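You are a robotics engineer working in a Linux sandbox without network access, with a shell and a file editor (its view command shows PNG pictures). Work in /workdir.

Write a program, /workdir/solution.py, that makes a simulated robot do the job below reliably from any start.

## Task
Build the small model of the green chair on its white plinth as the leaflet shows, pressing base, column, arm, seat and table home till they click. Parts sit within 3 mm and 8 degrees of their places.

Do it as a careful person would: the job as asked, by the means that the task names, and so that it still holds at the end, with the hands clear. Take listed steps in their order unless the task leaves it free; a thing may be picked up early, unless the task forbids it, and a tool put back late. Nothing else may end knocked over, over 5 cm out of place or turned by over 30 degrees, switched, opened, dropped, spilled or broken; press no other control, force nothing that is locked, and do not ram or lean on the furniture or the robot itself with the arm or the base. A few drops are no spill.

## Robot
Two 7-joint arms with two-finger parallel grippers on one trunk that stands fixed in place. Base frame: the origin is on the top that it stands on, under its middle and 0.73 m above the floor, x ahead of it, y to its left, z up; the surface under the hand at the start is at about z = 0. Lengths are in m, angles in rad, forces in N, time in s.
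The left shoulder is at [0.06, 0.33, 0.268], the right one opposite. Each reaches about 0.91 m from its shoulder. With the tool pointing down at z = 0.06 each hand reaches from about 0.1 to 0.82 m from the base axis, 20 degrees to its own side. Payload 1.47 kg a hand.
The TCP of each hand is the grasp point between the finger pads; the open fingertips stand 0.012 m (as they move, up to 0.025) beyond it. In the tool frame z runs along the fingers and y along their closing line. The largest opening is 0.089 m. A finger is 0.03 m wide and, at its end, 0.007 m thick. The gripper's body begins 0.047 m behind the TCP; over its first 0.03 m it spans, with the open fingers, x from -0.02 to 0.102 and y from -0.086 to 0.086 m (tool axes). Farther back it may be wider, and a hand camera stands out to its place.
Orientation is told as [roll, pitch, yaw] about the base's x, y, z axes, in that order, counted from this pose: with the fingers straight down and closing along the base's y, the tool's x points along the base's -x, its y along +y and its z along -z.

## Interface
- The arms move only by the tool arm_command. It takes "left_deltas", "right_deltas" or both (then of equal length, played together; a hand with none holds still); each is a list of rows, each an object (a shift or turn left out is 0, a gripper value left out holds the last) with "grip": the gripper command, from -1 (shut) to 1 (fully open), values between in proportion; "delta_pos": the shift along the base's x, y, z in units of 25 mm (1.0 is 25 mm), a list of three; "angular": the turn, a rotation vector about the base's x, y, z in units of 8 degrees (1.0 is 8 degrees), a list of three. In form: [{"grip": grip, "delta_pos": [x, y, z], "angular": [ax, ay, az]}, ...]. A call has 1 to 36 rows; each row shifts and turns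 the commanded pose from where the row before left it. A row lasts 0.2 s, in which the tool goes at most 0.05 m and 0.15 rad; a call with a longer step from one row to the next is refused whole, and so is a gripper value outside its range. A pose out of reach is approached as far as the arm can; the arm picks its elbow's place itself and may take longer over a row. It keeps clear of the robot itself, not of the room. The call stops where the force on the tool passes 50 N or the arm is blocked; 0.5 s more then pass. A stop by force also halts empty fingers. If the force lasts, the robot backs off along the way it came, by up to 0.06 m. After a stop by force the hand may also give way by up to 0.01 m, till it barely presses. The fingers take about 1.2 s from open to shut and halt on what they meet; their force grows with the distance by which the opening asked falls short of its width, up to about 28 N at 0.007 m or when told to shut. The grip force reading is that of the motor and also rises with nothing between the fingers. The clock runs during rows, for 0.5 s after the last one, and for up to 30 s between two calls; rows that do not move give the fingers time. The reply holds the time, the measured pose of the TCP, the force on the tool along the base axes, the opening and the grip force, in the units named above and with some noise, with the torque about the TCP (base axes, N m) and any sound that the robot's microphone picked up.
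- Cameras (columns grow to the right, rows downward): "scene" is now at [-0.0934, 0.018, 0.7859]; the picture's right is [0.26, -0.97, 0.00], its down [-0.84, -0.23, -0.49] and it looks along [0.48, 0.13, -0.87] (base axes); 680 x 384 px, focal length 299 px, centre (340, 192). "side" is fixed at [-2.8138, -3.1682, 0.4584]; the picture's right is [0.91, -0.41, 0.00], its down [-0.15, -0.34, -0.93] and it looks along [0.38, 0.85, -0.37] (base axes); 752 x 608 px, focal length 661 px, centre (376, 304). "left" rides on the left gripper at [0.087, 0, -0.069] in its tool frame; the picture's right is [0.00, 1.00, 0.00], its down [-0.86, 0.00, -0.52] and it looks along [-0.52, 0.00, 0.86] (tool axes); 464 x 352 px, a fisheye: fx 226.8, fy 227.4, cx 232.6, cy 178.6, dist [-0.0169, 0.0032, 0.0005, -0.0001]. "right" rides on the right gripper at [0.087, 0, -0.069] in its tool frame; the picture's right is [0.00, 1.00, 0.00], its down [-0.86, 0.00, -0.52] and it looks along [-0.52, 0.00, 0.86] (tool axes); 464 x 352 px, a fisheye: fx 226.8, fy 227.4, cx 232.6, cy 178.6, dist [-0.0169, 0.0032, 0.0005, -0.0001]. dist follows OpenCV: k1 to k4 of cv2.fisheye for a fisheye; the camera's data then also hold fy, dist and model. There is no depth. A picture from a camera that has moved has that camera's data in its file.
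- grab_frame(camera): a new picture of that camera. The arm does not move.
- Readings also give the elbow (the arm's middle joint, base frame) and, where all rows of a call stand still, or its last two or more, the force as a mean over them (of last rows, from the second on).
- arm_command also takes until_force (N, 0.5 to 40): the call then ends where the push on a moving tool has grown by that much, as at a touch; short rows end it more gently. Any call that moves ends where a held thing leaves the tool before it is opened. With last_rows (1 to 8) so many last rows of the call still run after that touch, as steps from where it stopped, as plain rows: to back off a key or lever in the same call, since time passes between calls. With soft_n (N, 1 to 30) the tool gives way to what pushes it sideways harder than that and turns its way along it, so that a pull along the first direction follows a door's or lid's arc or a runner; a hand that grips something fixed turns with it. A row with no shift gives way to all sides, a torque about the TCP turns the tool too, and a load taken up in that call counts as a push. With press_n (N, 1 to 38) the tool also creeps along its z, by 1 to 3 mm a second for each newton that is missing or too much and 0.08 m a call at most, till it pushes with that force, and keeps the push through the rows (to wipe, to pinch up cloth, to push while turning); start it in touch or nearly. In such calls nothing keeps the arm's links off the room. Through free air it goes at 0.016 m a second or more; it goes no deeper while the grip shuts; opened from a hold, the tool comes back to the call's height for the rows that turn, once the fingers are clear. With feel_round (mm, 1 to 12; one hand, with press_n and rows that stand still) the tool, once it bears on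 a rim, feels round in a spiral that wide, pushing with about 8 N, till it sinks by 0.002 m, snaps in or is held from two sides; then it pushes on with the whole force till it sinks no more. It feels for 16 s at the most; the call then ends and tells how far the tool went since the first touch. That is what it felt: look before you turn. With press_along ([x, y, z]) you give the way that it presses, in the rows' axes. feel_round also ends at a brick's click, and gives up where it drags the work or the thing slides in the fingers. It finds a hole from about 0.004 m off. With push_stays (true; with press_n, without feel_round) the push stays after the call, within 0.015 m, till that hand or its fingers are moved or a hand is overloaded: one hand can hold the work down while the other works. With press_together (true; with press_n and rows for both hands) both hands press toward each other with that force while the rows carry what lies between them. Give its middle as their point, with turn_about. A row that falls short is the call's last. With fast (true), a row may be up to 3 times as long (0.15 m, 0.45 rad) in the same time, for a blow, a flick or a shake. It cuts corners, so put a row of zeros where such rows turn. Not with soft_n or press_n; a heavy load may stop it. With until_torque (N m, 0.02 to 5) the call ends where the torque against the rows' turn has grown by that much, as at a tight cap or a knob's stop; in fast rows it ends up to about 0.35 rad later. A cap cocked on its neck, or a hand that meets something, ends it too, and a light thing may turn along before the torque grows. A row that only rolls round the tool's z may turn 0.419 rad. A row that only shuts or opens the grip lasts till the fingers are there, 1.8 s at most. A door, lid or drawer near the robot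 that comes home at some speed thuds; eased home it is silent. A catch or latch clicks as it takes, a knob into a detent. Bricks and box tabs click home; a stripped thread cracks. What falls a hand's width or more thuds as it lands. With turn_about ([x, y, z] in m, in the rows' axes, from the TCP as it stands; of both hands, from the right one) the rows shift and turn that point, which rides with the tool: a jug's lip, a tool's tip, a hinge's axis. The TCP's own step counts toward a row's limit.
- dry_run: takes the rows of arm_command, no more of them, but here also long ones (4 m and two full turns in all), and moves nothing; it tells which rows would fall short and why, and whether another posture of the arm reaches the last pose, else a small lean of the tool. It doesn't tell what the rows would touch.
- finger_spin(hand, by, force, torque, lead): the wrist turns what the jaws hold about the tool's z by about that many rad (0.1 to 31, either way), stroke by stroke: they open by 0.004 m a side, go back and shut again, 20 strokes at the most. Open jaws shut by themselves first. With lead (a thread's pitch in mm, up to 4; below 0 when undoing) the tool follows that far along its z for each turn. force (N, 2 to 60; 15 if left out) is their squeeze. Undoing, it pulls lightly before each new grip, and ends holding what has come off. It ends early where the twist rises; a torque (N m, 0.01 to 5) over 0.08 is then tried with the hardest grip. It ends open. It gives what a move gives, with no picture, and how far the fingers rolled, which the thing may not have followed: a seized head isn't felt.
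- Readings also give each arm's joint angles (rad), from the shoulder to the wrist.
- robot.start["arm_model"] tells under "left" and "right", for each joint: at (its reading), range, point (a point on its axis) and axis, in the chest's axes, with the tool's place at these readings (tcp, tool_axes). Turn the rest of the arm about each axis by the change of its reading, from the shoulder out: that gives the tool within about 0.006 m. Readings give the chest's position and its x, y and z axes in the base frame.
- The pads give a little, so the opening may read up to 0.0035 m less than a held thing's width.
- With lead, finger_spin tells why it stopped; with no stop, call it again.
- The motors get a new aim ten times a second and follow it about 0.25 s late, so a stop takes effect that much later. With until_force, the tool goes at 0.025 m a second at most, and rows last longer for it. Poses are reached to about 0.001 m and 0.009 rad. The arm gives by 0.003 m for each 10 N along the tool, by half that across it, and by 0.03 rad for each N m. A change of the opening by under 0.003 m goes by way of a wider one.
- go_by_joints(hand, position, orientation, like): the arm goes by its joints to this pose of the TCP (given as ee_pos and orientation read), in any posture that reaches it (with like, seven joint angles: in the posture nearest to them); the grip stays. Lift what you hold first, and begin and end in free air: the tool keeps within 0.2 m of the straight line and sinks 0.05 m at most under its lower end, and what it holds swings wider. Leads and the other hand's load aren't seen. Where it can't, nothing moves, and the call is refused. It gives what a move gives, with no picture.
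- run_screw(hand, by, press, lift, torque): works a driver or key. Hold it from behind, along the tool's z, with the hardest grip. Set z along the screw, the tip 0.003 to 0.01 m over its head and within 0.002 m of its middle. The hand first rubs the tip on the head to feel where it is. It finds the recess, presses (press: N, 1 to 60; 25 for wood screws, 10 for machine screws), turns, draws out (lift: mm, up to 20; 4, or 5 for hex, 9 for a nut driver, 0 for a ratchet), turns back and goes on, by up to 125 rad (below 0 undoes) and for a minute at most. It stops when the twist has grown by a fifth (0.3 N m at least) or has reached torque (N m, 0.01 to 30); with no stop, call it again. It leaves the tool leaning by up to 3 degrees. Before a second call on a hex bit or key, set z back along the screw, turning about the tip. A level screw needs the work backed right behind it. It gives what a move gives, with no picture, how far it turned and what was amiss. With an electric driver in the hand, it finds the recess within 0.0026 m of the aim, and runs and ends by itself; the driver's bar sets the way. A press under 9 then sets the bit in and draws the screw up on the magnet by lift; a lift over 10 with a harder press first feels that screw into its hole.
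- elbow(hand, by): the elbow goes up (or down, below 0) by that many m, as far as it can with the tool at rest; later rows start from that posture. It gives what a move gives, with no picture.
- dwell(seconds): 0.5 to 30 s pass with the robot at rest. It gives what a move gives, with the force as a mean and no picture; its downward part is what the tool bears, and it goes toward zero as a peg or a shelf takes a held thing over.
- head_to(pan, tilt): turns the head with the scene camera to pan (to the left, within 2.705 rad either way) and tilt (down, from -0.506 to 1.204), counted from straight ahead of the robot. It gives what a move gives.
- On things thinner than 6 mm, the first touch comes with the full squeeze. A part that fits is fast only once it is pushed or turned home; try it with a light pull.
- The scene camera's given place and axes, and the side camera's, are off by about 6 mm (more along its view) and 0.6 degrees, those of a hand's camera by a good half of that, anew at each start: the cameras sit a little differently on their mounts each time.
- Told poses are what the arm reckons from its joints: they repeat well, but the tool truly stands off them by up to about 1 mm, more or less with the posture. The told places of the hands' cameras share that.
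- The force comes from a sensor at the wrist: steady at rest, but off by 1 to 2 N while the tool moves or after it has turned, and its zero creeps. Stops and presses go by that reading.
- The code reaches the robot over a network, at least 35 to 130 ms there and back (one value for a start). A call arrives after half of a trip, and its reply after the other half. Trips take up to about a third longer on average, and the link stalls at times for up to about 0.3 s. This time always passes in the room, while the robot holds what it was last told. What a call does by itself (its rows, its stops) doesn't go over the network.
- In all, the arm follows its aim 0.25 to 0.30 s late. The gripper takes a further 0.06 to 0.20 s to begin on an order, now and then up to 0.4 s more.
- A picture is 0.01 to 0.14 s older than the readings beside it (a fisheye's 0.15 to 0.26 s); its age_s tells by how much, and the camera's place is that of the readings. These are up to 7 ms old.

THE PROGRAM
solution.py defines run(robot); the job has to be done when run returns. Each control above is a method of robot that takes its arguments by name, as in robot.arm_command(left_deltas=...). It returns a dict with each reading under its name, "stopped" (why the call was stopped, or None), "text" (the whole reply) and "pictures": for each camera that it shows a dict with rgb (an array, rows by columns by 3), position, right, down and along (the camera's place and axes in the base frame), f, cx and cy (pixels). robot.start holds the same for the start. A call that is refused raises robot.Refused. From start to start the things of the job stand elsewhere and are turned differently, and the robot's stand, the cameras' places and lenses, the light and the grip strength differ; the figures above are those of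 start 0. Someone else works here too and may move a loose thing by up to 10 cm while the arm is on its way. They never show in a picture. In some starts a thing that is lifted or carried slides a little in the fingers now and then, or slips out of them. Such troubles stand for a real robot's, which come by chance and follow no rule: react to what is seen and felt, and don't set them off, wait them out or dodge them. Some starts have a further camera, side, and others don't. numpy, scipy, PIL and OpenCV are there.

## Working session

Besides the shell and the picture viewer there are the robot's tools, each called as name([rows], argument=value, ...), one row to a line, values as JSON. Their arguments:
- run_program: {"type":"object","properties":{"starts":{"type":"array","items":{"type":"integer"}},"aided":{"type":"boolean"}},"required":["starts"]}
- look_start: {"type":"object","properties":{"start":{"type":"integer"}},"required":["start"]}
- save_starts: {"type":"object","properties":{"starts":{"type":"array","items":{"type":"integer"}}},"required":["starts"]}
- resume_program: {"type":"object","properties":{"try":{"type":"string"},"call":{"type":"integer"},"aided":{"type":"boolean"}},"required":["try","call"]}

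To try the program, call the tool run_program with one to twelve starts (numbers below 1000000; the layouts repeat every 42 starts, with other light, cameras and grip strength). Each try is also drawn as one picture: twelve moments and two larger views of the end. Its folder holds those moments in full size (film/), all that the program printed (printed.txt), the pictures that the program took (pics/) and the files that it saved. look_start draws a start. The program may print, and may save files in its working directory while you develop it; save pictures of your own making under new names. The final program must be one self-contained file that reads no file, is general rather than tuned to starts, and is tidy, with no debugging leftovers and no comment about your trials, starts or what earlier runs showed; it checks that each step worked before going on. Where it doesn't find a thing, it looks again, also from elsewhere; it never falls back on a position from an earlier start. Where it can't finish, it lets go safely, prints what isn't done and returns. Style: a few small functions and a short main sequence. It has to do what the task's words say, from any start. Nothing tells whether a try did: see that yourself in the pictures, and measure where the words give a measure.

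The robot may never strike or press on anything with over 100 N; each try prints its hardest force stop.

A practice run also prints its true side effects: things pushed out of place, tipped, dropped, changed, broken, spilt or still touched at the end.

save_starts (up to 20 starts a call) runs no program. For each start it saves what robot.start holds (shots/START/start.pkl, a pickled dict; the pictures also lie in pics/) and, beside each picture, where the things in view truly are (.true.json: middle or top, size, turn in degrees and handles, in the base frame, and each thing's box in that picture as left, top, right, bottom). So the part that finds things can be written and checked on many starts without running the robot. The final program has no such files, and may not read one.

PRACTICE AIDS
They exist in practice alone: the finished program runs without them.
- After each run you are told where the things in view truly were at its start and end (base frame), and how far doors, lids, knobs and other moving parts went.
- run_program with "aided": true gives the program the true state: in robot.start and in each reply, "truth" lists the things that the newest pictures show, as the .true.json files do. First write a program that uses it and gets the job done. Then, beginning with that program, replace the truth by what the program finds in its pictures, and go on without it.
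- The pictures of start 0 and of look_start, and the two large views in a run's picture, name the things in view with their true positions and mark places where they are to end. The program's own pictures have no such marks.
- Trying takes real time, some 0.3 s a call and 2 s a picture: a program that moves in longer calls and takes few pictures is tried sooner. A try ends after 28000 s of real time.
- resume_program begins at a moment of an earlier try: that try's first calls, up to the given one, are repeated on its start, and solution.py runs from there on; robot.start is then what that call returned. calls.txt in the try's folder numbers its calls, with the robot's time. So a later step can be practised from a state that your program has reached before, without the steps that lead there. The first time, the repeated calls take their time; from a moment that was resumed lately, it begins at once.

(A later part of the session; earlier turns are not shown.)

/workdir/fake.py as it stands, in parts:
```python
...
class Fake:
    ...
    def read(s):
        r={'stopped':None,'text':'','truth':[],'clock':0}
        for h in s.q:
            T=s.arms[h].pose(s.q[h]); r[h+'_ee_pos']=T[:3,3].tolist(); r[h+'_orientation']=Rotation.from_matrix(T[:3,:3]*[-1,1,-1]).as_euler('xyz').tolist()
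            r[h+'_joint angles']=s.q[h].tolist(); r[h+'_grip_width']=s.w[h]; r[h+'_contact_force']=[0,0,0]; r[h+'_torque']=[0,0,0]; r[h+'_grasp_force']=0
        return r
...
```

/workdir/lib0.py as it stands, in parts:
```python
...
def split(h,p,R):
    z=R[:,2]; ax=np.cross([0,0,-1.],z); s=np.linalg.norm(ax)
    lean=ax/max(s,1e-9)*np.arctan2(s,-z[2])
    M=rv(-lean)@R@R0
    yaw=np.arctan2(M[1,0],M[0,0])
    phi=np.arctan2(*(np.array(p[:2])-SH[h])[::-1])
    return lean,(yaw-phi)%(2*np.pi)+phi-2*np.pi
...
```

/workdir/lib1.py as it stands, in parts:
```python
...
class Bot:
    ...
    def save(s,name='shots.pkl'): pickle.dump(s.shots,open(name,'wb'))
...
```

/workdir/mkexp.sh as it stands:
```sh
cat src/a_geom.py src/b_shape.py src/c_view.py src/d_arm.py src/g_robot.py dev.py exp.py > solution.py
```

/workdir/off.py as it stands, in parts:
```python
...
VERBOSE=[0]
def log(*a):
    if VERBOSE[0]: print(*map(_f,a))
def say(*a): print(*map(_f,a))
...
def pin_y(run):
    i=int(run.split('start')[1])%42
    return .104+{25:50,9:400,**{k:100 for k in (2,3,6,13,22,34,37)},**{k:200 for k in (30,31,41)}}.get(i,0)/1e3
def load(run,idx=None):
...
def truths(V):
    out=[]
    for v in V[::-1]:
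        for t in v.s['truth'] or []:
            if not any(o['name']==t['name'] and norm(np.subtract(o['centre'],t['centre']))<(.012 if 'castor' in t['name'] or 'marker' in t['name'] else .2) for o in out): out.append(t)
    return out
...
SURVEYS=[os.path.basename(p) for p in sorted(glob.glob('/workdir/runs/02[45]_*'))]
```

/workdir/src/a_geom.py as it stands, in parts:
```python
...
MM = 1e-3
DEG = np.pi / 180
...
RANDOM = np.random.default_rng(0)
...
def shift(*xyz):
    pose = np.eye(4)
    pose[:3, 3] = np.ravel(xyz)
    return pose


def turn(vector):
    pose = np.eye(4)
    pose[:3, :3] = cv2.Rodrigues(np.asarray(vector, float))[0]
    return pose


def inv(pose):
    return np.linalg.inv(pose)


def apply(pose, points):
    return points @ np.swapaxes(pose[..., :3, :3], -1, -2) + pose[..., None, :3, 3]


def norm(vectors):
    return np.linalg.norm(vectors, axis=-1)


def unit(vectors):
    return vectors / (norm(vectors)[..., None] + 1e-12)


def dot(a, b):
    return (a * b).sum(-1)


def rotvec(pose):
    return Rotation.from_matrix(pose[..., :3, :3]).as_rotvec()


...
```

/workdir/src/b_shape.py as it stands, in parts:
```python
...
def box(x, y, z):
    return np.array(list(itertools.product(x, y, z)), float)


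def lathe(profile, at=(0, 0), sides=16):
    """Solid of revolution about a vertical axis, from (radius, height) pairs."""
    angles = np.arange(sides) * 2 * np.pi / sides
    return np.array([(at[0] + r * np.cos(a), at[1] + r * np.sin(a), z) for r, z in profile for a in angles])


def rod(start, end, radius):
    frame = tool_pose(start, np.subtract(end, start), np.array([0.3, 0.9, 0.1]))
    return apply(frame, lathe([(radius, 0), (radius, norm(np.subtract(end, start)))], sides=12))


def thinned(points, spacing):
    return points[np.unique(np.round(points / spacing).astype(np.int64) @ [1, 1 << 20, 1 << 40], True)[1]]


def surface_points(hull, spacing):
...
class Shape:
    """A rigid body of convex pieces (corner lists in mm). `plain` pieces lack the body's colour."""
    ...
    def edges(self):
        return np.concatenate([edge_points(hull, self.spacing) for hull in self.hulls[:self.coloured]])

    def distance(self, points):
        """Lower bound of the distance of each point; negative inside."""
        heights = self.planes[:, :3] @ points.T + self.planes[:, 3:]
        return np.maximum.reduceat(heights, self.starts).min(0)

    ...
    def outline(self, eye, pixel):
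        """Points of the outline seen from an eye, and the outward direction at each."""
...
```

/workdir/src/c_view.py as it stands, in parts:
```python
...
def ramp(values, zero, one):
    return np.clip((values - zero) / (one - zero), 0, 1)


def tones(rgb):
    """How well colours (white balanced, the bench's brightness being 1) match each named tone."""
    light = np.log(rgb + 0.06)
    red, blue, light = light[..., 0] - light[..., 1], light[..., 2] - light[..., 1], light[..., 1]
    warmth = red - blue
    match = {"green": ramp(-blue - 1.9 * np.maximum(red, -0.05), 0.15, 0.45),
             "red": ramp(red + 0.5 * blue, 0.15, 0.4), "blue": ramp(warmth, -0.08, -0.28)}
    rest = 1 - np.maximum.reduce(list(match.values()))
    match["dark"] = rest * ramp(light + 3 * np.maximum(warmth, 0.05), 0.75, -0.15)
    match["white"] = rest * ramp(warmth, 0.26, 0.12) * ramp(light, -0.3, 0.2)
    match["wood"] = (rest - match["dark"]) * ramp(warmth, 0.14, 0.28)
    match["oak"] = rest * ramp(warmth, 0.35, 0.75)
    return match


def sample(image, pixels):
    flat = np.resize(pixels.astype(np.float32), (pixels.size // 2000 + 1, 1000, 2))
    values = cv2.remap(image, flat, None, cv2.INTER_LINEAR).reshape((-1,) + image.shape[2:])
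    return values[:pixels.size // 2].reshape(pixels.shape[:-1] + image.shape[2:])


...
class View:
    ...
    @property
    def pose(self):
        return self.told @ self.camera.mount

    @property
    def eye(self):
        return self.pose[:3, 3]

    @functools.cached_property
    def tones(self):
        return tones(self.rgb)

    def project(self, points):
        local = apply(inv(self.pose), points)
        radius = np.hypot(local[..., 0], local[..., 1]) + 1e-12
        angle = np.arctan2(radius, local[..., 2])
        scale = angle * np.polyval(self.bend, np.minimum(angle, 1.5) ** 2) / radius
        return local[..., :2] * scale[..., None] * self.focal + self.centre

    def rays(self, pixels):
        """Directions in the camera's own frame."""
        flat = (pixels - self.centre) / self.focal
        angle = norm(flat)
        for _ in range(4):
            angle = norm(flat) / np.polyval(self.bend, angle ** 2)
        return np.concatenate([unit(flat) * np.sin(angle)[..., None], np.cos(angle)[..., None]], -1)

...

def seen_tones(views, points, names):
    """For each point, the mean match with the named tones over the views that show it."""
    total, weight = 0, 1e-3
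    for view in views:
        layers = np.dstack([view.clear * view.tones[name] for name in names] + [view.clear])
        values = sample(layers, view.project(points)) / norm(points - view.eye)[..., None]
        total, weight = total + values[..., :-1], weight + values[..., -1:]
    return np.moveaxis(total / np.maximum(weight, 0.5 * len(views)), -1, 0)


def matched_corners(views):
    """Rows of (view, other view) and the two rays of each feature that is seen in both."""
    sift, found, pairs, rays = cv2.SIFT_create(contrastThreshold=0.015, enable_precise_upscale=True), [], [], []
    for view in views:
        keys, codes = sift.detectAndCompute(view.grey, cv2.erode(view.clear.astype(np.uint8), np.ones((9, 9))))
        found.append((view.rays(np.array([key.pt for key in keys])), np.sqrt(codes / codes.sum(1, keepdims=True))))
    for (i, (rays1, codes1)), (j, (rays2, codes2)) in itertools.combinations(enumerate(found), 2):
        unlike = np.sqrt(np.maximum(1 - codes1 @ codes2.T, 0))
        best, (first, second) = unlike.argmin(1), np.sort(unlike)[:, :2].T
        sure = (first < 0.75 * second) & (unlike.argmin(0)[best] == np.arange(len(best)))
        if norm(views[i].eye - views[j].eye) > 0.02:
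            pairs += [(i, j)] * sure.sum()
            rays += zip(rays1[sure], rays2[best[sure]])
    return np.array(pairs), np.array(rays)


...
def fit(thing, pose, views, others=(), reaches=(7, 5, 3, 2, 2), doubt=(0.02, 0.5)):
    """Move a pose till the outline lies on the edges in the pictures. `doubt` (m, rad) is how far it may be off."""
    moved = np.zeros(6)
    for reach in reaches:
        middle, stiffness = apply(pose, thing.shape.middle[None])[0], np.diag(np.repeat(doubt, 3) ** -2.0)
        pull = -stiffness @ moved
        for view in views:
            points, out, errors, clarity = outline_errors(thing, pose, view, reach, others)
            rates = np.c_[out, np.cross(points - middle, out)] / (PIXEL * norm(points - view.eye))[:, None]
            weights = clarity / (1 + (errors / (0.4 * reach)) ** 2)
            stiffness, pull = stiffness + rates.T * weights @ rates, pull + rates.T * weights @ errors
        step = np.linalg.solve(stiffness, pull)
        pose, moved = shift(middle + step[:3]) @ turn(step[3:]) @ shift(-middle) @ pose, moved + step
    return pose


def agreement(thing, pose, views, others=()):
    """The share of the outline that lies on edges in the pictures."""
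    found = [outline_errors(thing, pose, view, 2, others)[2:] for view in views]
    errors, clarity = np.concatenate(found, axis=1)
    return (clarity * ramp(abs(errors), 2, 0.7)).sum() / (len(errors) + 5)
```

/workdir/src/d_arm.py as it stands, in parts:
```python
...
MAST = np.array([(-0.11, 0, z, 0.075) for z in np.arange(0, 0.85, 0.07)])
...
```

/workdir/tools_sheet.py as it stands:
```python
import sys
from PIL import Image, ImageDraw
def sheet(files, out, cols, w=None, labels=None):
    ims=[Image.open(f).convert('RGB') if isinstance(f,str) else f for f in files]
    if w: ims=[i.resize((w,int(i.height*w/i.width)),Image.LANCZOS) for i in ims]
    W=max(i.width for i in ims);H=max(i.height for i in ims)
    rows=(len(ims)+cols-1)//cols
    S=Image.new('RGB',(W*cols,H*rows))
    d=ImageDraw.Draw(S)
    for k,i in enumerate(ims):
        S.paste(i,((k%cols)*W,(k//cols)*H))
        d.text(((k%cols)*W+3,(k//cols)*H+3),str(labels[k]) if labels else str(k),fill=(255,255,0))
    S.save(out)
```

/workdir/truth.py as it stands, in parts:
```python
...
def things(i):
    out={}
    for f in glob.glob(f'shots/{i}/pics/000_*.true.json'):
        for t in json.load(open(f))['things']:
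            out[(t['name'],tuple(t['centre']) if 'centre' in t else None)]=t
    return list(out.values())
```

View /workdir/tmp/s.png

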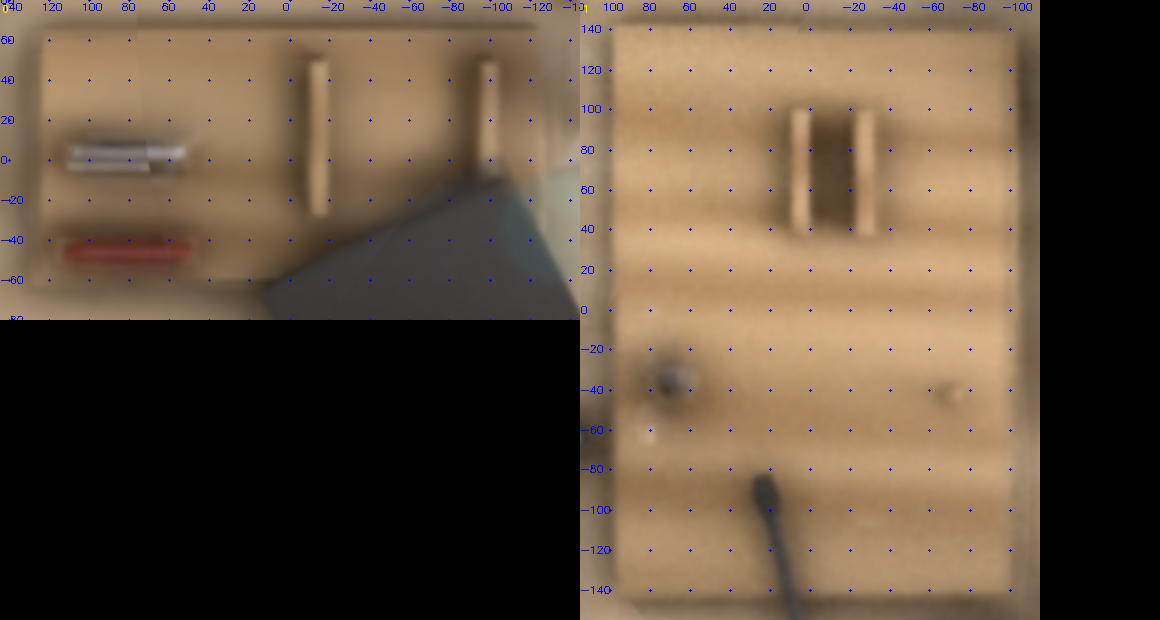

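```bash
cd /workdir; cat > src/e_parts.py <<'E'


# ---------------------------------------------------------------- the kit (mm, each part as it stands when built in)

CUPS = [(80 * np.cos(k * 72 * DEG), 80 * np.sin(k * 72 * DEG)) for k in range(5)]
SWING = np.array([-0.8, 0.6, 0])
# Rows across the seat's shell, front edge first: x, z, half width, and how far its sides bend away in x and z.
SEAT_ROWS = np.array([
    (-69.6, 9.4, 47.7, 1.2, 2.2), (-64.4, 13.2, 55.5, 0.5, 1.5), (-56.2, 15.4, 60.1, -0.2, 1.8),
    (-29.5, 14, 59.9, -3.6, 5.1), (6.1, 11.2, 59.2, -6.3, 8.3), (34.8, 12.1, 57.9, -9, 9.9),
    (50.2, 17.5, 56.4, -12.3, 9.3), (60.3, 31.4, 52.6, -14.9, 8.5), (63.5, 50.3, 53.8, -14.3, 6.4),
    (69.1, 77.1, 55.3, -10.6, 3.2), (74.3, 106.3, 53.5, -6, 0.3), (76.8, 114.2, 51.7, -5.5, 0.1),
    (80, 119.3, 46, -4.9, -0.3)])


def seat_point(row, side):
    x, z, width, dx, dz = (np.interp(row, range(len(SEAT_ROWS)), column) for column in SEAT_ROWS.T)
    return np.array([x + side ** 2 * dx, side * width, z + side ** 2 * dz])


def seat_normal(row, side):
    return unit(np.cross(seat_point(row + 0.5, side) - seat_point(row - 0.5, side),
                         seat_point(row, side + 0.1) - seat_point(row, side - 0.1)))


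def seat_shape():
    patches = [[seat_point(r, s) + seat_normal(r, s) * skin
                for r in (row, row + 1) for s in (side, side + 1 / 3) for skin in (-1.3, 1.3)]
               for row in range(len(SEAT_ROWS) - 1) for side in np.arange(-3, 3) / 3]
    return Shape(patches, [box((-7.5, 7.5), (-7.5, 7.5), (0, 8)), box((-28, 32), (-24, 24), (7, 9))], 4)


def star_shape():
    leg = np.r_[box([9], (-3.5, 3.5), (19, 33.4)), box([80], (-3.5, 3.5), (2, 8.6))]
    legs = [apply(turn(Z * k * 72 * DEG), leg) for k in range(5)]
    return Shape([post(11.4, 13, 44), post(7, 0, 13)] + legs + [post(5.7, 0, 10.3, cup) for cup in CUPS])


def arm_shape():
    path = [SWING * out + Z * up for out, up in [(8, 4.2), (90, 4.2), (97.1, 7.1), (100, 14.2), (100, 68)]]
    return Shape([box((-8, 8), (-8, 8), (0, 8)), post(5.8, 67.5, 81, SWING * 100)]
                 + [rod(a, b, 3.3) for a, b in zip(path, path[1:])], [post(3, 81, 89, SWING * 100)])


def table_shape():
    plate = np.concatenate([post(5, 1.5, 8, (x, y)) for x in (-32, 58.5) for y in (-63.5, 63.5)])
    return Shape([plate, post(13, -8, 8, (-50.4, 48.6)), box((47, 60), (47, 60), (-7, 3))])


def plinth_shape():
    fittings = [post(12, 16, 20.5, cup) for cup in CUPS] + [post(3, 16, 40), box((-106, -94), (-35, 35), (16, 23.5))]
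    return Shape([box((-112, 100), (-109, 109), (0, 16))], fittings, 4)


def holder_shapes():
    board = Shape([box((-142, 142), (-100, 100), (0, 12))],
                  [box((38, 100), (-32, 9), (12, 25)), post(10, 12, 26, (-37, 70)), post(4, 12, 28, (-42, -72))], 4)
    rails = [box((-28, 49), (y - 4, y + 4), (12, 28)) for y in (-15, -100)]
    slots = [box((x - 6, x + 6), (48, 116), (12, 20)) for x in (-46, 2)]
    return [board, Shape([box((-62, 62), (-127, 127), (0, 12))], rails + slots, 4),
            Shape([box((-22, 22), (-110, 110), (0, 12))], [], 4)]


class Thing:
    """Something on the bench, with the tone that tells it from the rest. Its pose is None till it is found."""
    freedom = np.array([1, 1, 0, 0, 0, 1])

    def __init__(self, name, shape, tone):
        self.name, self.shape, self.tone, self.pose = name, shape, tone, None

    def points(self):
        return apply(self.pose, self.shape.points)

    def middle(self, pose=None):
        return apply(self.pose if pose is None else pose, self.shape.middle[None])[0]

    def guesses(self, count):
        """Random attitudes in which the thing may be found."""
        return Rotation.from_rotvec(RANDOM.uniform(-0.4, 0.4, (count, 1)) * Z)


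class Part(Thing):
    """A loose part of the model."""
    freedom = np.ones(6)

    def guesses(self, count):
        """Upright or on any face of its hull, turned any way."""
        hull = ConvexHull(self.shape.corners)
        sides = np.diff(hull.points[hull.simplices], axis=1)
        areas = norm(np.cross(sides[:, 0], sides[:, 1]))
        down = hull.equations[RANDOM.choice(len(areas), count, p=areas / areas.sum()), :3]
        tilts = unit(np.cross(down + 1e-6 * X, -Z)) * np.arccos(-down[:, 2:]) * (RANDOM.random((count, 1)) < 0.6)
        return Rotation.from_rotvec(RANDOM.uniform(-np.pi, np.pi, (count, 1)) * Z) * Rotation.from_rotvec(tilts)


def kit():
    castor = Shape([lathe([(5.9, 0), (7.7, 3), (8.2, 7), (7.3, 12), (5.6, 15)])], [post(2.2, 15, 21.7)], 1.5)
    return [Part("seat", seat_shape(), "green"), Part("table", table_shape(), "dark"), Part("star base", star_shape(), "dark"),
            Part("sign", Shape([box((-1.8, 1.8), (-30, 30), (0, 30))]), "red"),
            Part("tablet", Shape([box((-2, 2), (-26.5, 26.5), (0, 35))]), "grey"),
            Part("bottle", Shape([lathe([(8.1, 0), (9.1, 1.5), (9.1, 26.7), (4.1, 36.8)])], [post(3.8, 36.8, 45)]), "blue"),
            Part("swing arm", arm_shape(), "dark"),
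            Part("column", Shape([post(6, 0, 46), post(4, 46, 60), post(7, 60, 63), box((-3.5, 3.5), (-3.5, 3.5), (63, 79))]), "grey"),
            *[Part("castor", castor, "dark") for _ in CUPS]]
E
cat > src/f_find.py <<'E'


# ---------------------------------------------------------------- finding things in pictures

def lattice(low, high, cell):
    return np.stack(np.meshgrid(*[np.arange(a, b + cell / 2, cell) for a, b in zip(low, high)], indexing="ij"), -1)


def cover(view, things):
    """Mask of the pixels that show these things."""
    mask = np.zeros(view.grey.shape, np.uint8)
    for thing in things:
        for hull in thing.shape.hulls:
            corners = apply(thing.pose, hull.points)
            corners = corners if len(corners) > 8 else np.linspace(corners, corners[:, None], 5).reshape(-1, 3)
            if (apply(inv(view.pose), corners)[:, 2] > 0).all():
                cv2.fillConvexPoly(mask, cv2.convexHull(view.project(corners).round().astype(np.int32)), 1)
    return cv2.dilate(mask, np.ones((3, 3)))


def seen(views, images, masks, points):
    """For each point, the mean of the images over the views that show it, the near ones counting most."""
    total = np.zeros(points.shape[:-1] + (3,))
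    for view, image, mask in zip(views, images, masks):
        weight = 1 / dot(points - view.eye, points - view.eye)[..., None]
        total[..., :2] += weight * sample(np.dstack([image * mask, mask]).astype(np.float32), view.project(points))
        total[..., 2:] += weight
    return total[..., 0] / np.maximum(total[..., 1], 0.35 * total[..., 2])


def tone_volume(tone, views, points, others):
    """How well a lattice of points matches a tone. Only cells that look promising at a glance are worked out."""
    images = [tones(view.rgb)[tone].astype(np.float32) for view in views]
    masks = [view.clear * (1 - cover(view, others)) for view in views]
    glance = seen(views, [cv2.dilate(image, np.ones((9, 9))) for image in images], masks, points[::3, ::3, ::3])
    promising = glance[np.ix_(*[np.minimum((np.arange(n) + 1) // 3, (n - 1) // 3) for n in points.shape[:3]])] > 0.3
    volume = np.zeros(points.shape[:3], np.float32)
    volume[promising] = seen(views, images, masks, points[promising])
    return volume


def probes(shape, count=60):
    """Points on a shape, and points just beside it."""
    point, _, n1, n2 = shape.edges.transpose(1, 0, 2)
    beside = point + unit(n1 + n2) * 7 * MM
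    faces = np.concatenate([surface_points(hull, shape.spacing) for hull in shape.hulls[:shape.coloured]])
    return np.r_[RANDOM.choice(thinned(faces, shape.spacing), count),
                 RANDOM.choice(thinned(beside[shape.distance(beside) > 4 * MM], 3 * MM), count)]


def likely_poses(thing, volume, points, allowed, count=1536):
    """Climb from many random poses to those in which a thing fills a blob of its tone; the best come first."""
    low, cell = points[0, 0, 0], points[1, 0, 0, 0] - points[0, 0, 0, 0]
    local = probes(thing.shape) - thing.shape.middle
    chance = (volume * allowed).ravel().astype(float) ** 4 + 1e-9
    chance /= ndimage.uniform_filter(chance.reshape(volume.shape), 2 * thing.shape.radius // cell + 3).ravel() + 0.01
    turns = thing.guesses(count).as_matrix()
    places = RANDOM.choice(points.reshape(-1, 3), count, p=chance / chance.sum())
    places -= (turns @ RANDOM.choice(local[:len(local) // 2], count)[..., None])[..., 0]
    places = np.where(thing.freedom[:3], places, thing.shape.middle)
    for spread in np.geomspace(0.003 + 0.1 * thing.shape.radius, 0.001, 36):
        tries = max(2, count // len(places))
        steps = RANDOM.normal(0, spread, (len(places), tries, 6)) * thing.freedom * (np.arange(tries) > 0)[:, None]
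        new_turns = Rotation.from_rotvec(steps[..., 3:].reshape(-1, 3) / thing.shape.radius).as_matrix()
        turns, places = new_turns.reshape(-1, tries, 3, 3) @ turns[:, None], places[:, None] + steps[..., :3]
        cells = np.moveaxis(turns @ local.T + (places - low)[..., None], 2, 0) / cell
        on, beside = np.split(ndimage.map_coordinates(volume, cells, order=1, mode="nearest"), 2, -1)
        sunk = np.maximum(-cells[2, ..., :len(local) // 2].min(-1) * cell - low[2], 0)
        scores = (on ** 2).mean(-1) - (beside ** 2).mean(-1) - 20 * sunk
        keep = np.argsort(-scores.max(1))[:max(40, int(0.87 * len(places)))]
        turns, places, scores = (values[keep, scores.argmax(1)[keep]] for values in (turns, places, scores))
    for place, attitude, score in zip(places, turns, scores):
        if ndimage.map_coordinates(allowed, (place - low)[:, None] / cell, order=0, mode="nearest"):
            yield shift(place) @ turn(rotvec(attitude)) @ shift(-thing.shape.middle), score


def apart(shape, pose, other):
    """How far two poses of a shape differ, turns that map it onto itself not counting."""
    return shape.distance(apply(inv(pose) @ other, shape.corners[::3])).max()


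def best_views(point, views, count=8):
    return sorted(views, key=lambda view: -(sample(view.clear, view.project(point[None]))[0] + 0.1)
                  / norm(point - view.eye))[:count]


def find(thing, views, low, high, others, bench=None):
    """The pose in which the views show a thing within a box, and how well they agree with it."""
    points, found = lattice(low, high, 4 * MM), []
    volume = tone_volume(thing.tone, views, points, [other for other in others if isinstance(other, Part)])
    allowed = np.ones(volume.shape, bool) & (True if bench is None else bench.holds(points[:, :, :1]))
    for guess, score in likely_poses(thing, volume, points, allowed):
        if len(found) < 4 and all(apart(thing.shape, guess, other[1]) > 0.12 * thing.shape.radius + MM for other in found):
            near = best_views(thing.middle(guess), views)
            pose = fit(thing, guess, near, others, (5, 3, 2, 2))
            found.append((agreement(thing, pose, near, others) + score, guess, pose, score))
    log(thing.name, *[x for f in found for x in (f[0] - f[3], f[3], thing.middle(f[2]))])
    sure, _, pose, _ = max(found, key=lambda entry: entry[0], default=(0, None, None, None))
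    return pose, sure
E
python - <<'E'
p='src/b_shape.py'; s=open(p).read()
s=s.replace('''def rod(''','''def post(radius, bottom, top, at=(0, 0)):
    return lathe([(radius, bottom), (radius, top)], at)


def rod(''',1); open(p,'w').write(s)
p='src/c_view.py'; s=open(p).read()
a=s.index('def seen_tones'); b=s.index('def matched_corners'); s=s[:a]+s[b:]
s=s.replace('''    @functools.cached_property
    def tones(self):
        return tones(self.rgb)

''','')
s=s.replace('''    match["oak"] = rest * ramp(warmth, 0.35, 0.75)''','''    match["grey"] = rest - match["wood"]
    match["oak"] = rest * ramp(warmth, 0.33, 0.52)''')
s=s.replace("np.diag(np.repeat(doubt, 3) ** -2.0)","np.diag((np.repeat(doubt, 3) * thing.freedom + 1e-6) ** -2)")
s=s.replace("apply(pose, thing.shape.middle[None])[0], np.diag","thing.middle(pose), np.diag")
open(p,'w').write(s)
E
cat > tfind.py <<'E'
from off import *
def centre(p):
    c=apply(p.pose,p.shape.corners); return p.middle()
def tilt(T): return round(np.arccos(np.clip(T[2,2],-1,1))/DEG)
VERBOSE[0]='-v' in sys.argv
for run in [a for a in sys.argv[1:] if a!='-v'] or SURVEYS:
    rig,V=load(run); y=pin_y(run); TR=truths(V); found=[]; out=[]; t0=time.time()
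    for p in [Thing('plinth',plinth_shape(),'white')]+kit()+[Thing(n,s,'oak') for n,s in zip(('parts board','table rest','strip'),holder_shapes())]:
        t=time.time()
        lo,hi=((.06,y-.45,0),(.53,y+.375,.15 if p.name=='seat' else .104)) if isinstance(p,Part) else ((.06,y-.45,.012),(.7,y+.45,.012))
        p.pose,s=find(p,V,lo,hi,found)
        if p.pose is None: out.append(p.name+' NONE'); continue
        found.append(p)
        c=[t_ for t_ in TR if t_['name'].endswith(p.name)] or [dict(centre=[.404,y,.02] if p.name=='plinth' else p.middle(),tilt=0)]
        c=min(c,key=lambda c:norm(c['centre']-p.middle())); e=(p.middle()-c['centre'])*1e3
        out.append('%s %.2f %s'%(p.name[:6],s,'ok' if norm(e)<2.5 and abs(tilt(p.pose)-c['tilt'])<6 else '%s t%d/%d'%(e.round().astype(int).tolist(),tilt(p.pose),c['tilt'])))
        log(time.time()-t)
    print(run,round(time.time()-t0),' | '.join(out),flush=True)
E
python tfind.py -v 024_start5
```

```text
plinth 0.6893 0.5652 [0.404, 0.104, 0.02] 0.05849 0.4204 [0.405, 0.164, 0.02] 0.1383 0.4077 [0.448, 0.106, 0.02] 0.2921 0.3792 [0.404, 0.16, 0.02]
1.096
seat 0.05284 0.2546 [0.406, 0.309, 0.077] 0.04911 0.2522 [0.409, 0.32, 0.074] 0.07507 0.2504 [0.427, 0.34, 0.066] 0.05709 0.248 [0.403, 0.321, 0.081]
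3.49
table 0.6369 0.582 [0.315, 0.042, 0.031] 0.6386 0.5768 [0.315, 0.042, 0.031] 0.7624 0.5289 [0.317, 0.043, 0.021] 0.2352 0.5255 [0.323, 0.031, 0.027]
1.71
star base 0.919 0.6083 [0.423, -0.144, 0.02] 0.4499 0.4146 [0.436, -0.137, 0.017] 0.3758 0.4088 [0.435, -0.139, 0.021] 0.4804 0.4056 [0.422, -0.143, 0.022]
1.831
sign 0.3177 0.6929 [0.341, -0.346, 0.119] 0.296 0.6604 [0.341, -0.362, 0.109] 0.2893 0.6472 [0.341, -0.361, 0.113] 0.2966 0.6325 [0.341, -0.361, 0.114]
1.108
tablet 0.2992 0.6361 [0.321, 0.102, 0.013] 0.3222 0.6295 [0.341, -0.358, 0.05] 0.4972 0.6105 [0.322, 0.101, 0.009] 0.4242 0.6059 [0.321, 0.1, 0.009]
1.77
bottle 0.7755 0.3317 [0.18, -0.116, 0.005] 0.7191 0.3217 [0.181, -0.113, 0.022] 0.7951 0.32 [0.181, -0.115, 0.022] 0.5764 0.3196 [0.18, -0.115, 0.011]
1.094
swing arm 0.9857 0.3675 [0.125, 0.015, 0.043] 0.2901 0.2677 [0.021, 0.02, 0.144] 0.2712 0.2565 [0.021, 0.016, 0.123] 0.4803 0.2309 [0.13, 0.02, 0.043]
1.846
column 0.3732 0.5157 [0.341, -0.369, 0.043] 0.28 0.4951 [0.343, -0.365, 0.065] 0.6631 0.4523 [0.302, 0.175, 0.004] 0.5083 0.4402 [0.342, -0.338, 0.058]
1.874
castor 0.9591 0.4177 [0.164, -0.149, 0.012] 0.9588 0.4169 [0.164, -0.15, 0.012] 0.9093 0.4148 [0.162, -0.146, 0.008] 0.9341 0.41 [0.16, -0.149, 0.007]
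1.578
castor 0.975 0.3864 [0.15, -0.079, 0.013] 0.9705 0.3857 [0.15, -0.079, 0.013] 0.975 0.3849 [0.15, -0.079, 0.013] 0.976 0.3839 [0.15, -0.079, 0.013]
1.7
castor 0.9536 0.33 [0.195, 0.234, 0.012] 0.9397 0.3291 [0.195, 0.234, 0.004] 0.9326 0.3288 [0.196, 0.234, 0.012] 0.9486 0.3258 [0.155, 0.213, 0.012]
1.523
castor 0.9539 0.338 [0.155, 0.214, 0.012] 0.9201 0.3367 [0.153, 0.209, 0.009] 0.9409 0.3365 [0.155, 0.213, 0.012] 0.9544 0.3363 [0.153, 0.213, 0.004]
1.444
castor 0.9614 0.3579 [0.188, 0.333, 0.012] 0.961 0.3527 [0.188, 0.333, 0.012] 0.9023 0.3359 [0.19, 0.336, 0.007] 0.9101 0.3335 [0.188, 0.335, 0.011]
1.681
parts board 0.04801 0.3031 [0.294, 0.304, 0.014] 0.04669 0.3005 [0.287, 0.324, 0.014] 0.243 0.2914 [0.336, 0.33, 0.014] 0.4594 0.2913 [0.377, 0.331, 0.014]
1.424
table rest 0.2836 0.4398 [0.296, 0.303, 0.014] 0.2281 0.4368 [0.297, 0.329, 0.014]
1.249
strip 0.6184 0.392 [0.239, 0.102, 0.006] 0.5836 0.3842 [0.239, 0.118, 0.006]
1.198
024_start5 28 plinth 1.25 ok | seat 0.33 [-18, 16, -11] t9/0 | table 1.29 ok | star b 1.53 [-13, -5, -2] t0/0 | sign 1.01 [113, -260, 92] t90/0 | tablet 1.11 [46, 187, -21] t89/0 | bottle 1.12 [0, 0, -1] t6/0 | swing  1.35 ok | column 1.12 [-36, -226, -47] t97/0 | castor 1.38 [0, 1, 1] t8/0 | castor 1.36 [0, 0, 2] t6/0 | castor 1.28 ok | castor 1.29 [1, 0, 1] t18/0 | castor 1.32 ok | parts  0.75 ok | table  0.72 [22, 471, 0] t0/0 | strip 1.01 ok
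```

```bash
cd /workdir; python - <<'E'
p='src/f_find.py'; s=open(p).read()
a=s.index('def tone_volume')
s=s[:a]+'''def tone_volume(tone, views, points, others):
    """How well a lattice of points matches a tone; -1 inside other things. Only promising cells are worked out."""
    images = [tones(view.rgb)[tone].astype(np.float32) for view in views]
    hiding = [other for other in others if isinstance(other, Part) or (tone, other.tone) == ("grey", "white")]
    masks = [view.clear * (1 - cover(view, hiding)) for view in views]
    glance = seen(views, [cv2.dilate(image, np.ones((9, 9))) for image in images], masks, points[::3, ::3, ::3])
    promising = glance[np.ix_(*[np.minimum((np.arange(n) + 1) // 3, (n - 1) // 3) for n in points.shape[:3]])] > 0.3
    volume = np.zeros(points.shape[:3], np.float32)
    volume[promising] = seen(views, images, masks, points[promising]) ** 3
    for other in others:
        near = ((points > other.points().min(0)) & (points < other.points().max(0))).all(-1)
        volume[near] = np.where(other.distance(points[near]) < -MM, -1, volume[near])
    return np.where(points[..., 2] < -MM, -1, volume)


def probes(shape, count=60):
    """Points on a shape, and points just beside it."""
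    faces = np.concatenate([surface_points(hull, shape.spacing) for hull in shape.hulls[:shape.coloured]])
    eyes = shape.middle + unit(RANDOM.normal(size=(12, 3)))
    beside = np.concatenate([point + out * 7 * MM for point, out in (shape.outline(eye, MM) for eye in eyes)])
    return np.r_[RANDOM.choice(thinned(faces, shape.spacing), count), RANDOM.choice(beside, count)]


def likely_poses(thing, volume, points, allowed, count=1536):
    """Climb from many random poses to those in which a thing fills a blob of its tone; the best come first."""
    low, cell, size = points[0, 0, 0], points[1, 0, 0, 0] - points[0, 0, 0, 0], thing.shape.radius
    local = probes(thing.shape) - thing.shape.middle
    chance = np.maximum(volume * allowed, 1e-4).astype(float) ** 2
    chance /= ndimage.uniform_filter(chance, 2 * size // cell + 3) + 0.01
    turns = thing.guesses(count).as_matrix()
    places = RANDOM.choice(points.reshape(-1, 3), count, p=chance.ravel() / chance.sum())
    places -= (turns @ RANDOM.choice(local[:len(local) // 2], count)[..., None])[..., 0]
    places = np.where(thing.freedom[:3], places, thing.shape.middle)
    for spread in np.geomspace(0.003 + 0.1 * size, 0.001, 36):
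        tries = max(2, count // len(places))
        steps = RANDOM.normal(0, spread, (len(places), tries, 6)) * thing.freedom * (np.arange(tries) > 0)[:, None]
        new_turns = Rotation.from_rotvec(steps[..., 3:].reshape(-1, 3) / size).as_matrix()
        turns, places = new_turns.reshape(-1, tries, 3, 3) @ turns[:, None], places[:, None] + steps[..., :3]
        cells = np.moveaxis(turns @ local.T + (places - low)[..., None], 2, 0) / cell
        on, beside = np.split(ndimage.map_coordinates(volume, cells, order=1, mode="nearest"), 2, -1)
        scores = on.mean(-1) - np.maximum(beside, 0).mean(-1)
        order = np.argsort(-scores.max(1))
        turns, places, scores = (values[order, scores.argmax(1)[order]] for values in (turns, places, scores))
        rivals = np.bincount(cKDTree(places).query_pairs(0.008, output_type="ndarray")[:, 1], minlength=len(places))
        keep = np.argsort(-scores / (1 + 0.1 * rivals))[:max(40, int(0.87 * len(places)))]
        turns, places, scores = turns[keep], places[keep], scores[keep]
    for place, attitude, score in zip(places, turns, scores):
        if ndimage.map_coordinates(allowed, (place - low)[:, None] / cell, order=0, mode="nearest"):
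            yield shift(place) @ turn(rotvec(attitude)) @ shift(-thing.shape.middle), score


def apart(shape, pose, other):
    """How far two poses of a shape differ, turns that map it onto itself not counting."""
    return shape.distance(apply(inv(pose) @ other, shape.corners[::3])).max()


def best_views(point, views, count=8):
    return sorted(views, key=lambda view: -(sample(view.clear, view.project(point[None]))[0] + 0.1)
                  / norm(point - view.eye))[:count]


def credit(thing, pose, views, others):
    """How believable a pose is: its outline is seen, and the thing neither hovers nor sinks into anything."""
    points = apply(pose, thing.shape.corners)
    gap = min([points[:, 2].min()] + [other.distance(points).min() for other in others])
    return agreement(thing, pose, views, others) - 0.3 * ramp(abs(gap), 2 * MM, 8 * MM)


def find(thing, views, low, high, others, bench=None):
    """The pose in which the views show a thing within a box, and how believable it is."""
    points, found = lattice(low, high, 4 * MM), []
    volume = tone_volume(thing.tone, views, points, others)
    allowed = np.ones(volume.shape, bool) & (True if bench is None else bench.holds(points[:, :, :1]))
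    for guess, score in likely_poses(thing, volume, points, allowed):
        if len(found) < 8 and all(apart(thing.shape, guess, other[1]) > 0.12 * thing.shape.radius + MM for other in found):
            near = best_views(thing.middle(guess), views, 6)
            pose = fit(thing, guess, near, others, np.geomspace(3 + 150 * thing.shape.radius, 2, 5).round())
            found.append((credit(thing, pose, near, others) + score, guess, pose, score))
    log(thing.name, *[x for f in sorted(found, key=lambda f: -f[0])[:4] for x in (f[0] - f[3], f[3], thing.middle(f[2]))])
    sure, _, pose, _ = max(found, key=lambda entry: entry[0], default=(0, None, None, None))
    return pose, sure
'''
open(p,'w').write(s)
p='src/e_parts.py'; s=open(p).read()
s=s.replace('''    def middle(self''','''    def distance(self, points):
        return self.shape.distance(apply(inv(self.pose), points))

    def middle(self''',1); open(p,'w').write(s)
p='src/c_view.py'; s=open(p).read()
s=s.replace('"red": ramp(red + 0.5 * blue, 0.15, 0.4), "blue": ramp(warmth, -0.08, -0.28)}','"red": ramp(red - 0.5 * abs(blue), 0.15, 0.4), "blue": ramp(warmth + np.maximum(red, 0) * 3, -0.08, -0.28)}')
s=s.replace('ramp(warmth, 0.33, 0.52)','ramp(warmth, 0.3, 0.48)')
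open(p,'w').write(s)
s=open('tfind.py').read()
s=s.replace("+kit()+[Thing(n,s,'oak') for n,s in zip(('parts board','table rest','strip'),holder_shapes())]","+kit()[:3]+[Thing(n,s,'oak') for n,s in zip(('parts board','table rest','strip'),holder_shapes())]+kit()[3:]")
s=s.replace("(.06,y-.45,0),(.53,y+.375","(.06,y-.42,-.004),(.68 if p.name in('seat','star base') else .53,y+.375").replace(".012)",".01)")
s=s.replace("e=(p.middle()-c['centre'])*1e3","e=(p.middle()-c['centre'])*1e3\n        if p.name=='star base': e=np.array([norm((p.pose[:3,3]-c['centre'])[:2])*1e3-7.7,0,e[2]])")
open('tfind.py','w').write(s)
E
python tfind.py -v 024_start5 | grep -v '^[0-9.]*$'
```

```text
plinth 0.7173 0.5448 [0.403, 0.104, 0.02] 0.7147 0.4257 [0.403, 0.104, 0.02] 0.662 0.4274 [0.404, 0.104, 0.02] 0.6917 0.3695 [0.402, 0.104, 0.02]
seat 0.6317 0.6754 [0.445, 0.322, 0.077] 0.6309 0.5736 [0.445, 0.322, 0.077] 0.6317 0.5469 [0.445, 0.322, 0.077] 0.6197 0.5416 [0.445, 0.322, 0.077]
table 0.7812 0.6441 [0.317, 0.043, 0.021] 0.7767 0.5864 [0.317, 0.043, 0.021] 0.6474 0.5903 [0.321, 0.017, 0.02] 0.3612 0.6597 [0.321, 0.049, 0.028]
star base 0.9344 0.5694 [0.436, -0.138, 0.02] 0.9342 0.4205 [0.436, -0.138, 0.02] 0.9373 0.3923 [0.422, -0.144, 0.02] 0.936 0.3869 [0.43, -0.131, 0.02]
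parts board 0.243 0.4514 [0.375, 0.324, 0.014] 0.1679 0.4784 [0.315, 0.328, 0.014] 0.1427 0.4869 [0.286, 0.329, 0.014] 0.1478 0.4638 [0.328, 0.326, 0.014]
table rest 0.5057 0.3634 [0.274, -0.165, 0.014] 0.5156 0.2722 [0.274, -0.166, 0.014] 0.3726 0.2679 [0.274, -0.209, 0.014] 0.3521 0.2794 [0.274, -0.236, 0.014]
strip 0.5581 0.408 [0.239, 0.112, 0.006] 0.5446 0.3437 [0.239, 0.133, 0.006] 0.5919 0.294 [0.239, 0.069, 0.006] 0.2272 0.218 [0.435, -0.422, 0.006]
sign 0.7607 0.5651 [0.227, -0.086, 0.023] 0.7623 0.5615 [0.227, -0.086, 0.024] 0.7443 0.5557 [0.227, -0.086, 0.023] 0.7578 0.4212 [0.228, -0.086, 0.024]
tablet 0.8496 0.5175 [0.275, -0.086, 0.029] 0.2539 0.4252 [0.274, -0.093, 0.023] 0.1822 0.3626 [0.065, -0.0, 0.085] 0.05888 0.3733 [0.071, -0.001, 0.102]
bottle 0.8164 0.3249 [0.18, -0.115, 0.02] 0.7914 0.3259 [0.18, -0.115, 0.02] 0.7538 0.3384 [0.18, -0.115, 0.02] 0.5071 0.3129 [0.181, -0.116, 0.004]
swing arm 0.2015 0.2445 [0.297, 0.062, 0.06] 0.1659 0.2463 [0.086, 0.029, -0.003] 0.1671 0.2309 [0.163, 0.006, 0.005] 0.03447 0.2577 [0.022, 0.025, 0.13]
column 0.247 0.3379 [0.129, 0.036, 0.002] -0.003612 0.3677 [0.033, 0.017, 0.052] -0.00714 0.3608 [0.068, 0.016, 0.084] 0.02267 0.3182 [0.067, 0.018, 0.1]
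castor 0.9613 0.3751 [0.164, -0.149, 0.012] 0.9499 0.3786 [0.165, -0.15, 0.012] 0.9553 0.3661 [0.15, -0.078, 0.013] 0.932 0.3767 [0.16, -0.149, 0.007]
castor 0.9274 0.369 [0.152, -0.083, 0.009] 0.9279 0.3683 [0.147, -0.082, 0.01] 0.9169 0.3789 [0.153, -0.08, 0.009] 0.9065 0.3752 [0.15, -0.075, 0.009]
castor 0.9654 0.3079 [0.154, 0.214, 0.012] 0.9477 0.3012 [0.195, 0.234, 0.013] 0.6701 0.2885 [0.187, 0.333, 0.004] 0.6698 0.2886 [0.187, 0.332, 0.004]
castor 0.891 0.325 [0.197, 0.231, 0.01] 0.8597 0.3233 [0.191, 0.233, 0.007] 0.6792 0.317 [0.187, 0.332, 0.004] 0.6633 0.3174 [0.187, 0.331, 0.003]
castor 0.9682 0.3242 [0.188, 0.333, 0.012] 0.9665 0.3171 [0.188, 0.333, 0.012] 0.2541 0.3208 [0.063, 0.015, 0.093] 0.2342 0.3262 [0.324, 0.105, 0.025]
024_start5 60 plinth 1.26 ok | seat 1.31 ok | table 1.43 ok | star b 1.50 ok | parts  0.69 [-2, -8, 0] t0/0 | table  0.87 [0, 3, 0] t0/0 | strip 0.97 [0, 8, -1] t0/0 | sign 1.33 [-1, 0, -4] t177/0 | tablet 1.37 ok | bottle 1.14 [-1, 0, -3] t1/0 | swing  0.45 [172, 46, 17] t23/2 | column 0.58 [-209, -365, -49] t85/0 | castor 1.34 [0, 1, 1] t10/0 | castor 1.30 [2, -4, -2] t102/0 | castor 1.27 [0, 0, 1] t12/0 | castor 1.22 [2, -4, -1] t65/0 | castor 1.29 ok
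```

```bash
cd /workdir; cat > tmp/a.py <<'E'
import sys; sys.path.insert(0,'.')
from off import *
ims=[]
for run,idx in (('024_start5',(8,10,20)),('025_start25',(10,))):
  rig,V=load(run,idx)
  for v in V:
    im=cv2.resize(v.raw,None,fx=1.5,fy=1.5,interpolation=cv2.INTER_CUBIC)
    for x in (0,-.11):
        for z in np.arange(0,.7,.1): cv2.circle(im,(v.project(np.array([[x,0,z]]))[0]*1.5).astype(int),2,(255,255*(x<0),0),-1)
    cs,_=cv2.findContours(cv2.resize(v.clear,None,fx=1.5,fy=1.5).round().astype(np.uint8),cv2.RETR_LIST,cv2.CHAIN_APPROX_NONE); cv2.drawContours(im,cs,-1,(0,255,0))
    ims.append(Image.fromarray(im))
sheet(ims,'tmp/s.png',2)
E
python tmp/a.py
```

```text
(no output)
```

View /workdir/tmp/s.png

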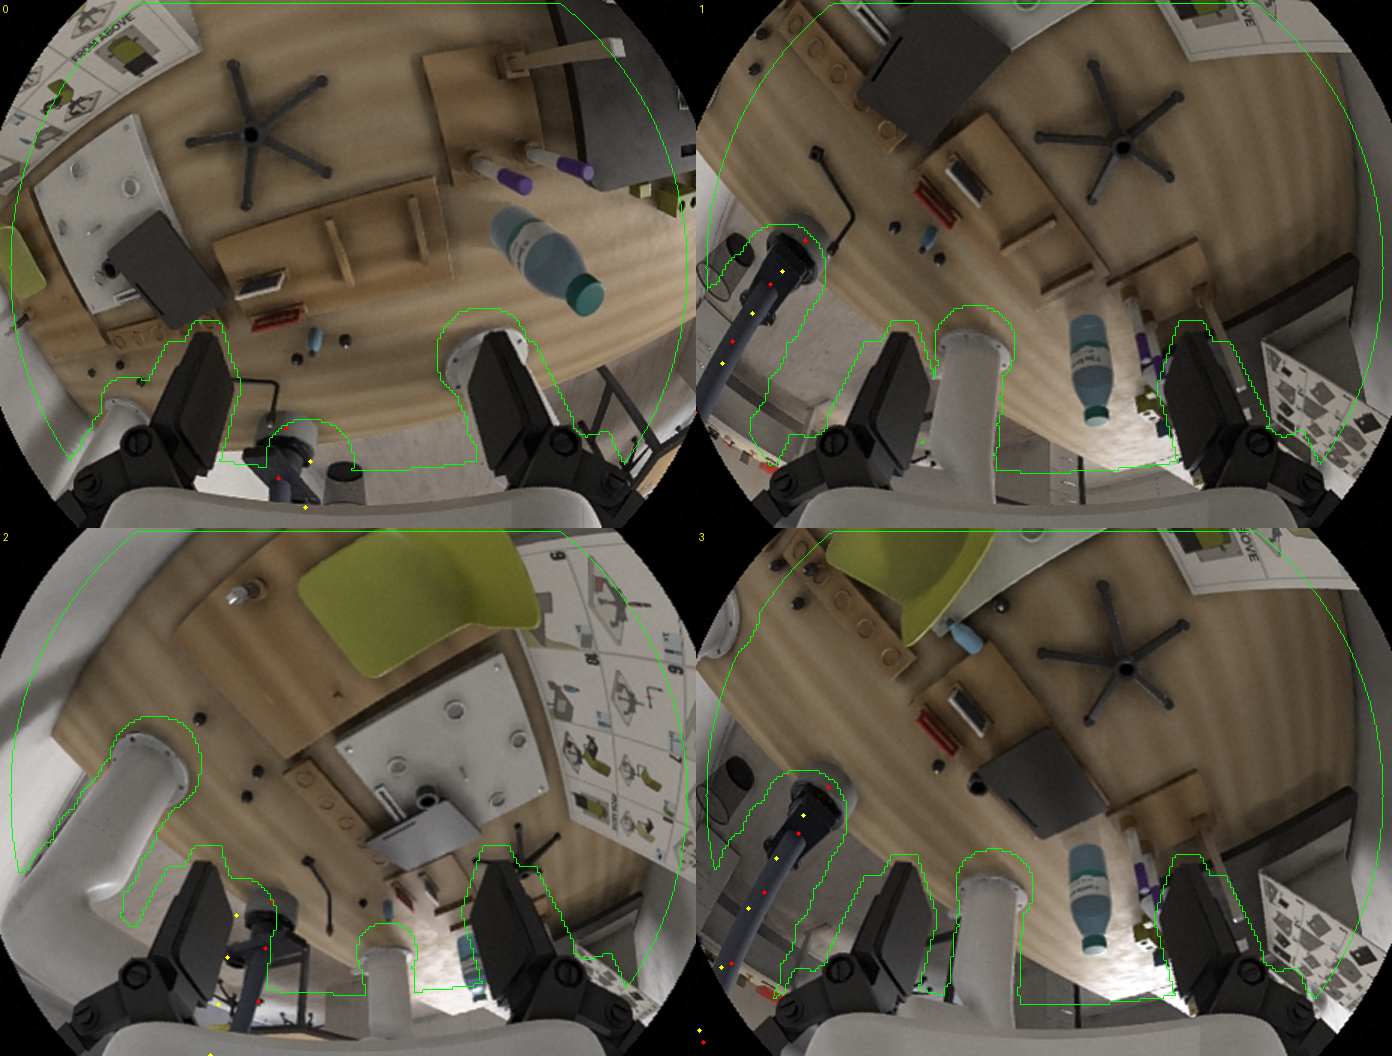

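```bash
cd /workdir; cat > tmp/a.py <<'E'
import sys; sys.path.insert(0,'.')
import off
from off import *
off.MAST=MAST[:0]
V=[]
for run in SURVEYS[:5]: V+=load(run)[1][2::2]
im=[(1-tones(v.rgb)['wood']-tones(v.rgb)['white']).clip(0,1) for v in V]; m=[v.clear for v in V]
P=lattice((-.2,-.1,0),(.12,.1,.7),.005); a=seen(V,im,m,P)
A=np.hstack([a.max(1).T[::-1],a.max(0).T[::-1]])**2; A=cv2.resize((A*255).astype(np.uint8),None,fx=4,fy=4); A=cv2.cvtColor(A,8)
for z in range(0,140,20):
    for x in (20,40,60,65+20): cv2.circle(A,(x*4+2,(140-z)*4+2),2,(255,0,0),-1)
Image.fromarray(A).save('tmp/s.png')
E
python tmp/a.py
```

```text
(no output)
```

View /workdir/tmp/s.png

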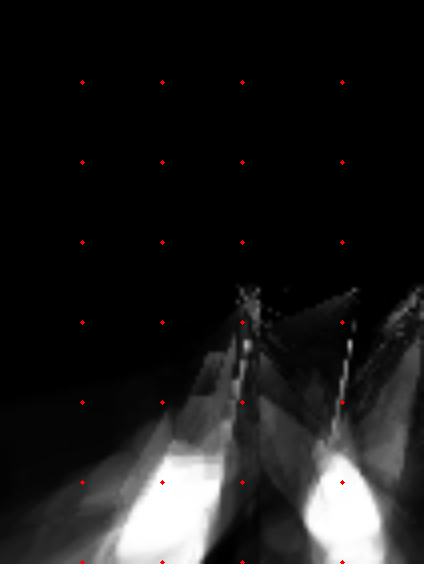

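```bash
cd /workdir; cat > tmp/a.py <<'E'
import sys; sys.path.insert(0,'.')
from off import *
V=load('024_start5',(8,10,20))[1]+load('025_start25',(10,))[1]
for v,pts in zip(V,([(290,445),(281,497),(293,413)],[(94,250),(79,285),(9,395)],[(272,384),(259,430),(248,487),(275,358)],[(119,277),(104,322),(9,457)])):
    r=v.rays(np.array(pts)/1.5)@v.pose[:3,:3].T; say(v.eye,v.eye-r*(v.eye[1]/r[:,1:2]))
E
python tmp/a.py; python -c "
from PIL import Image
Image.open('/workdir/shots/0/pics/000_side.png').crop((360,90,560,240)).resize((800,600),Image.LANCZOS).save('/workdir/tmp/s.png')"
```

```text
[0.415, -0.231, 0.348] [[-0.02, -0.0, 0.022], [-0.016, 0.0, 0.125], [-0.013, 0.0, -0.045]]
[0.424, -0.014, 0.349] [[0.158, 0.0, 0.151], [-0.273, 0.0, -0.067], [-0.087, 0.0, 0.26]]
[0.423, 0.366, 0.348] [[0.002, 0.0, 0.024], [-0.014, 0.0, 0.116], [-0.021, 0.0, 0.223], [-0.002, 0.0, -0.038]]
[0.425, 0.039, 0.349] [[-0.024, 0.0, 0.026], [0.114, 0.0, 0.18], [-0.37, 0.0, 0.332]]
```

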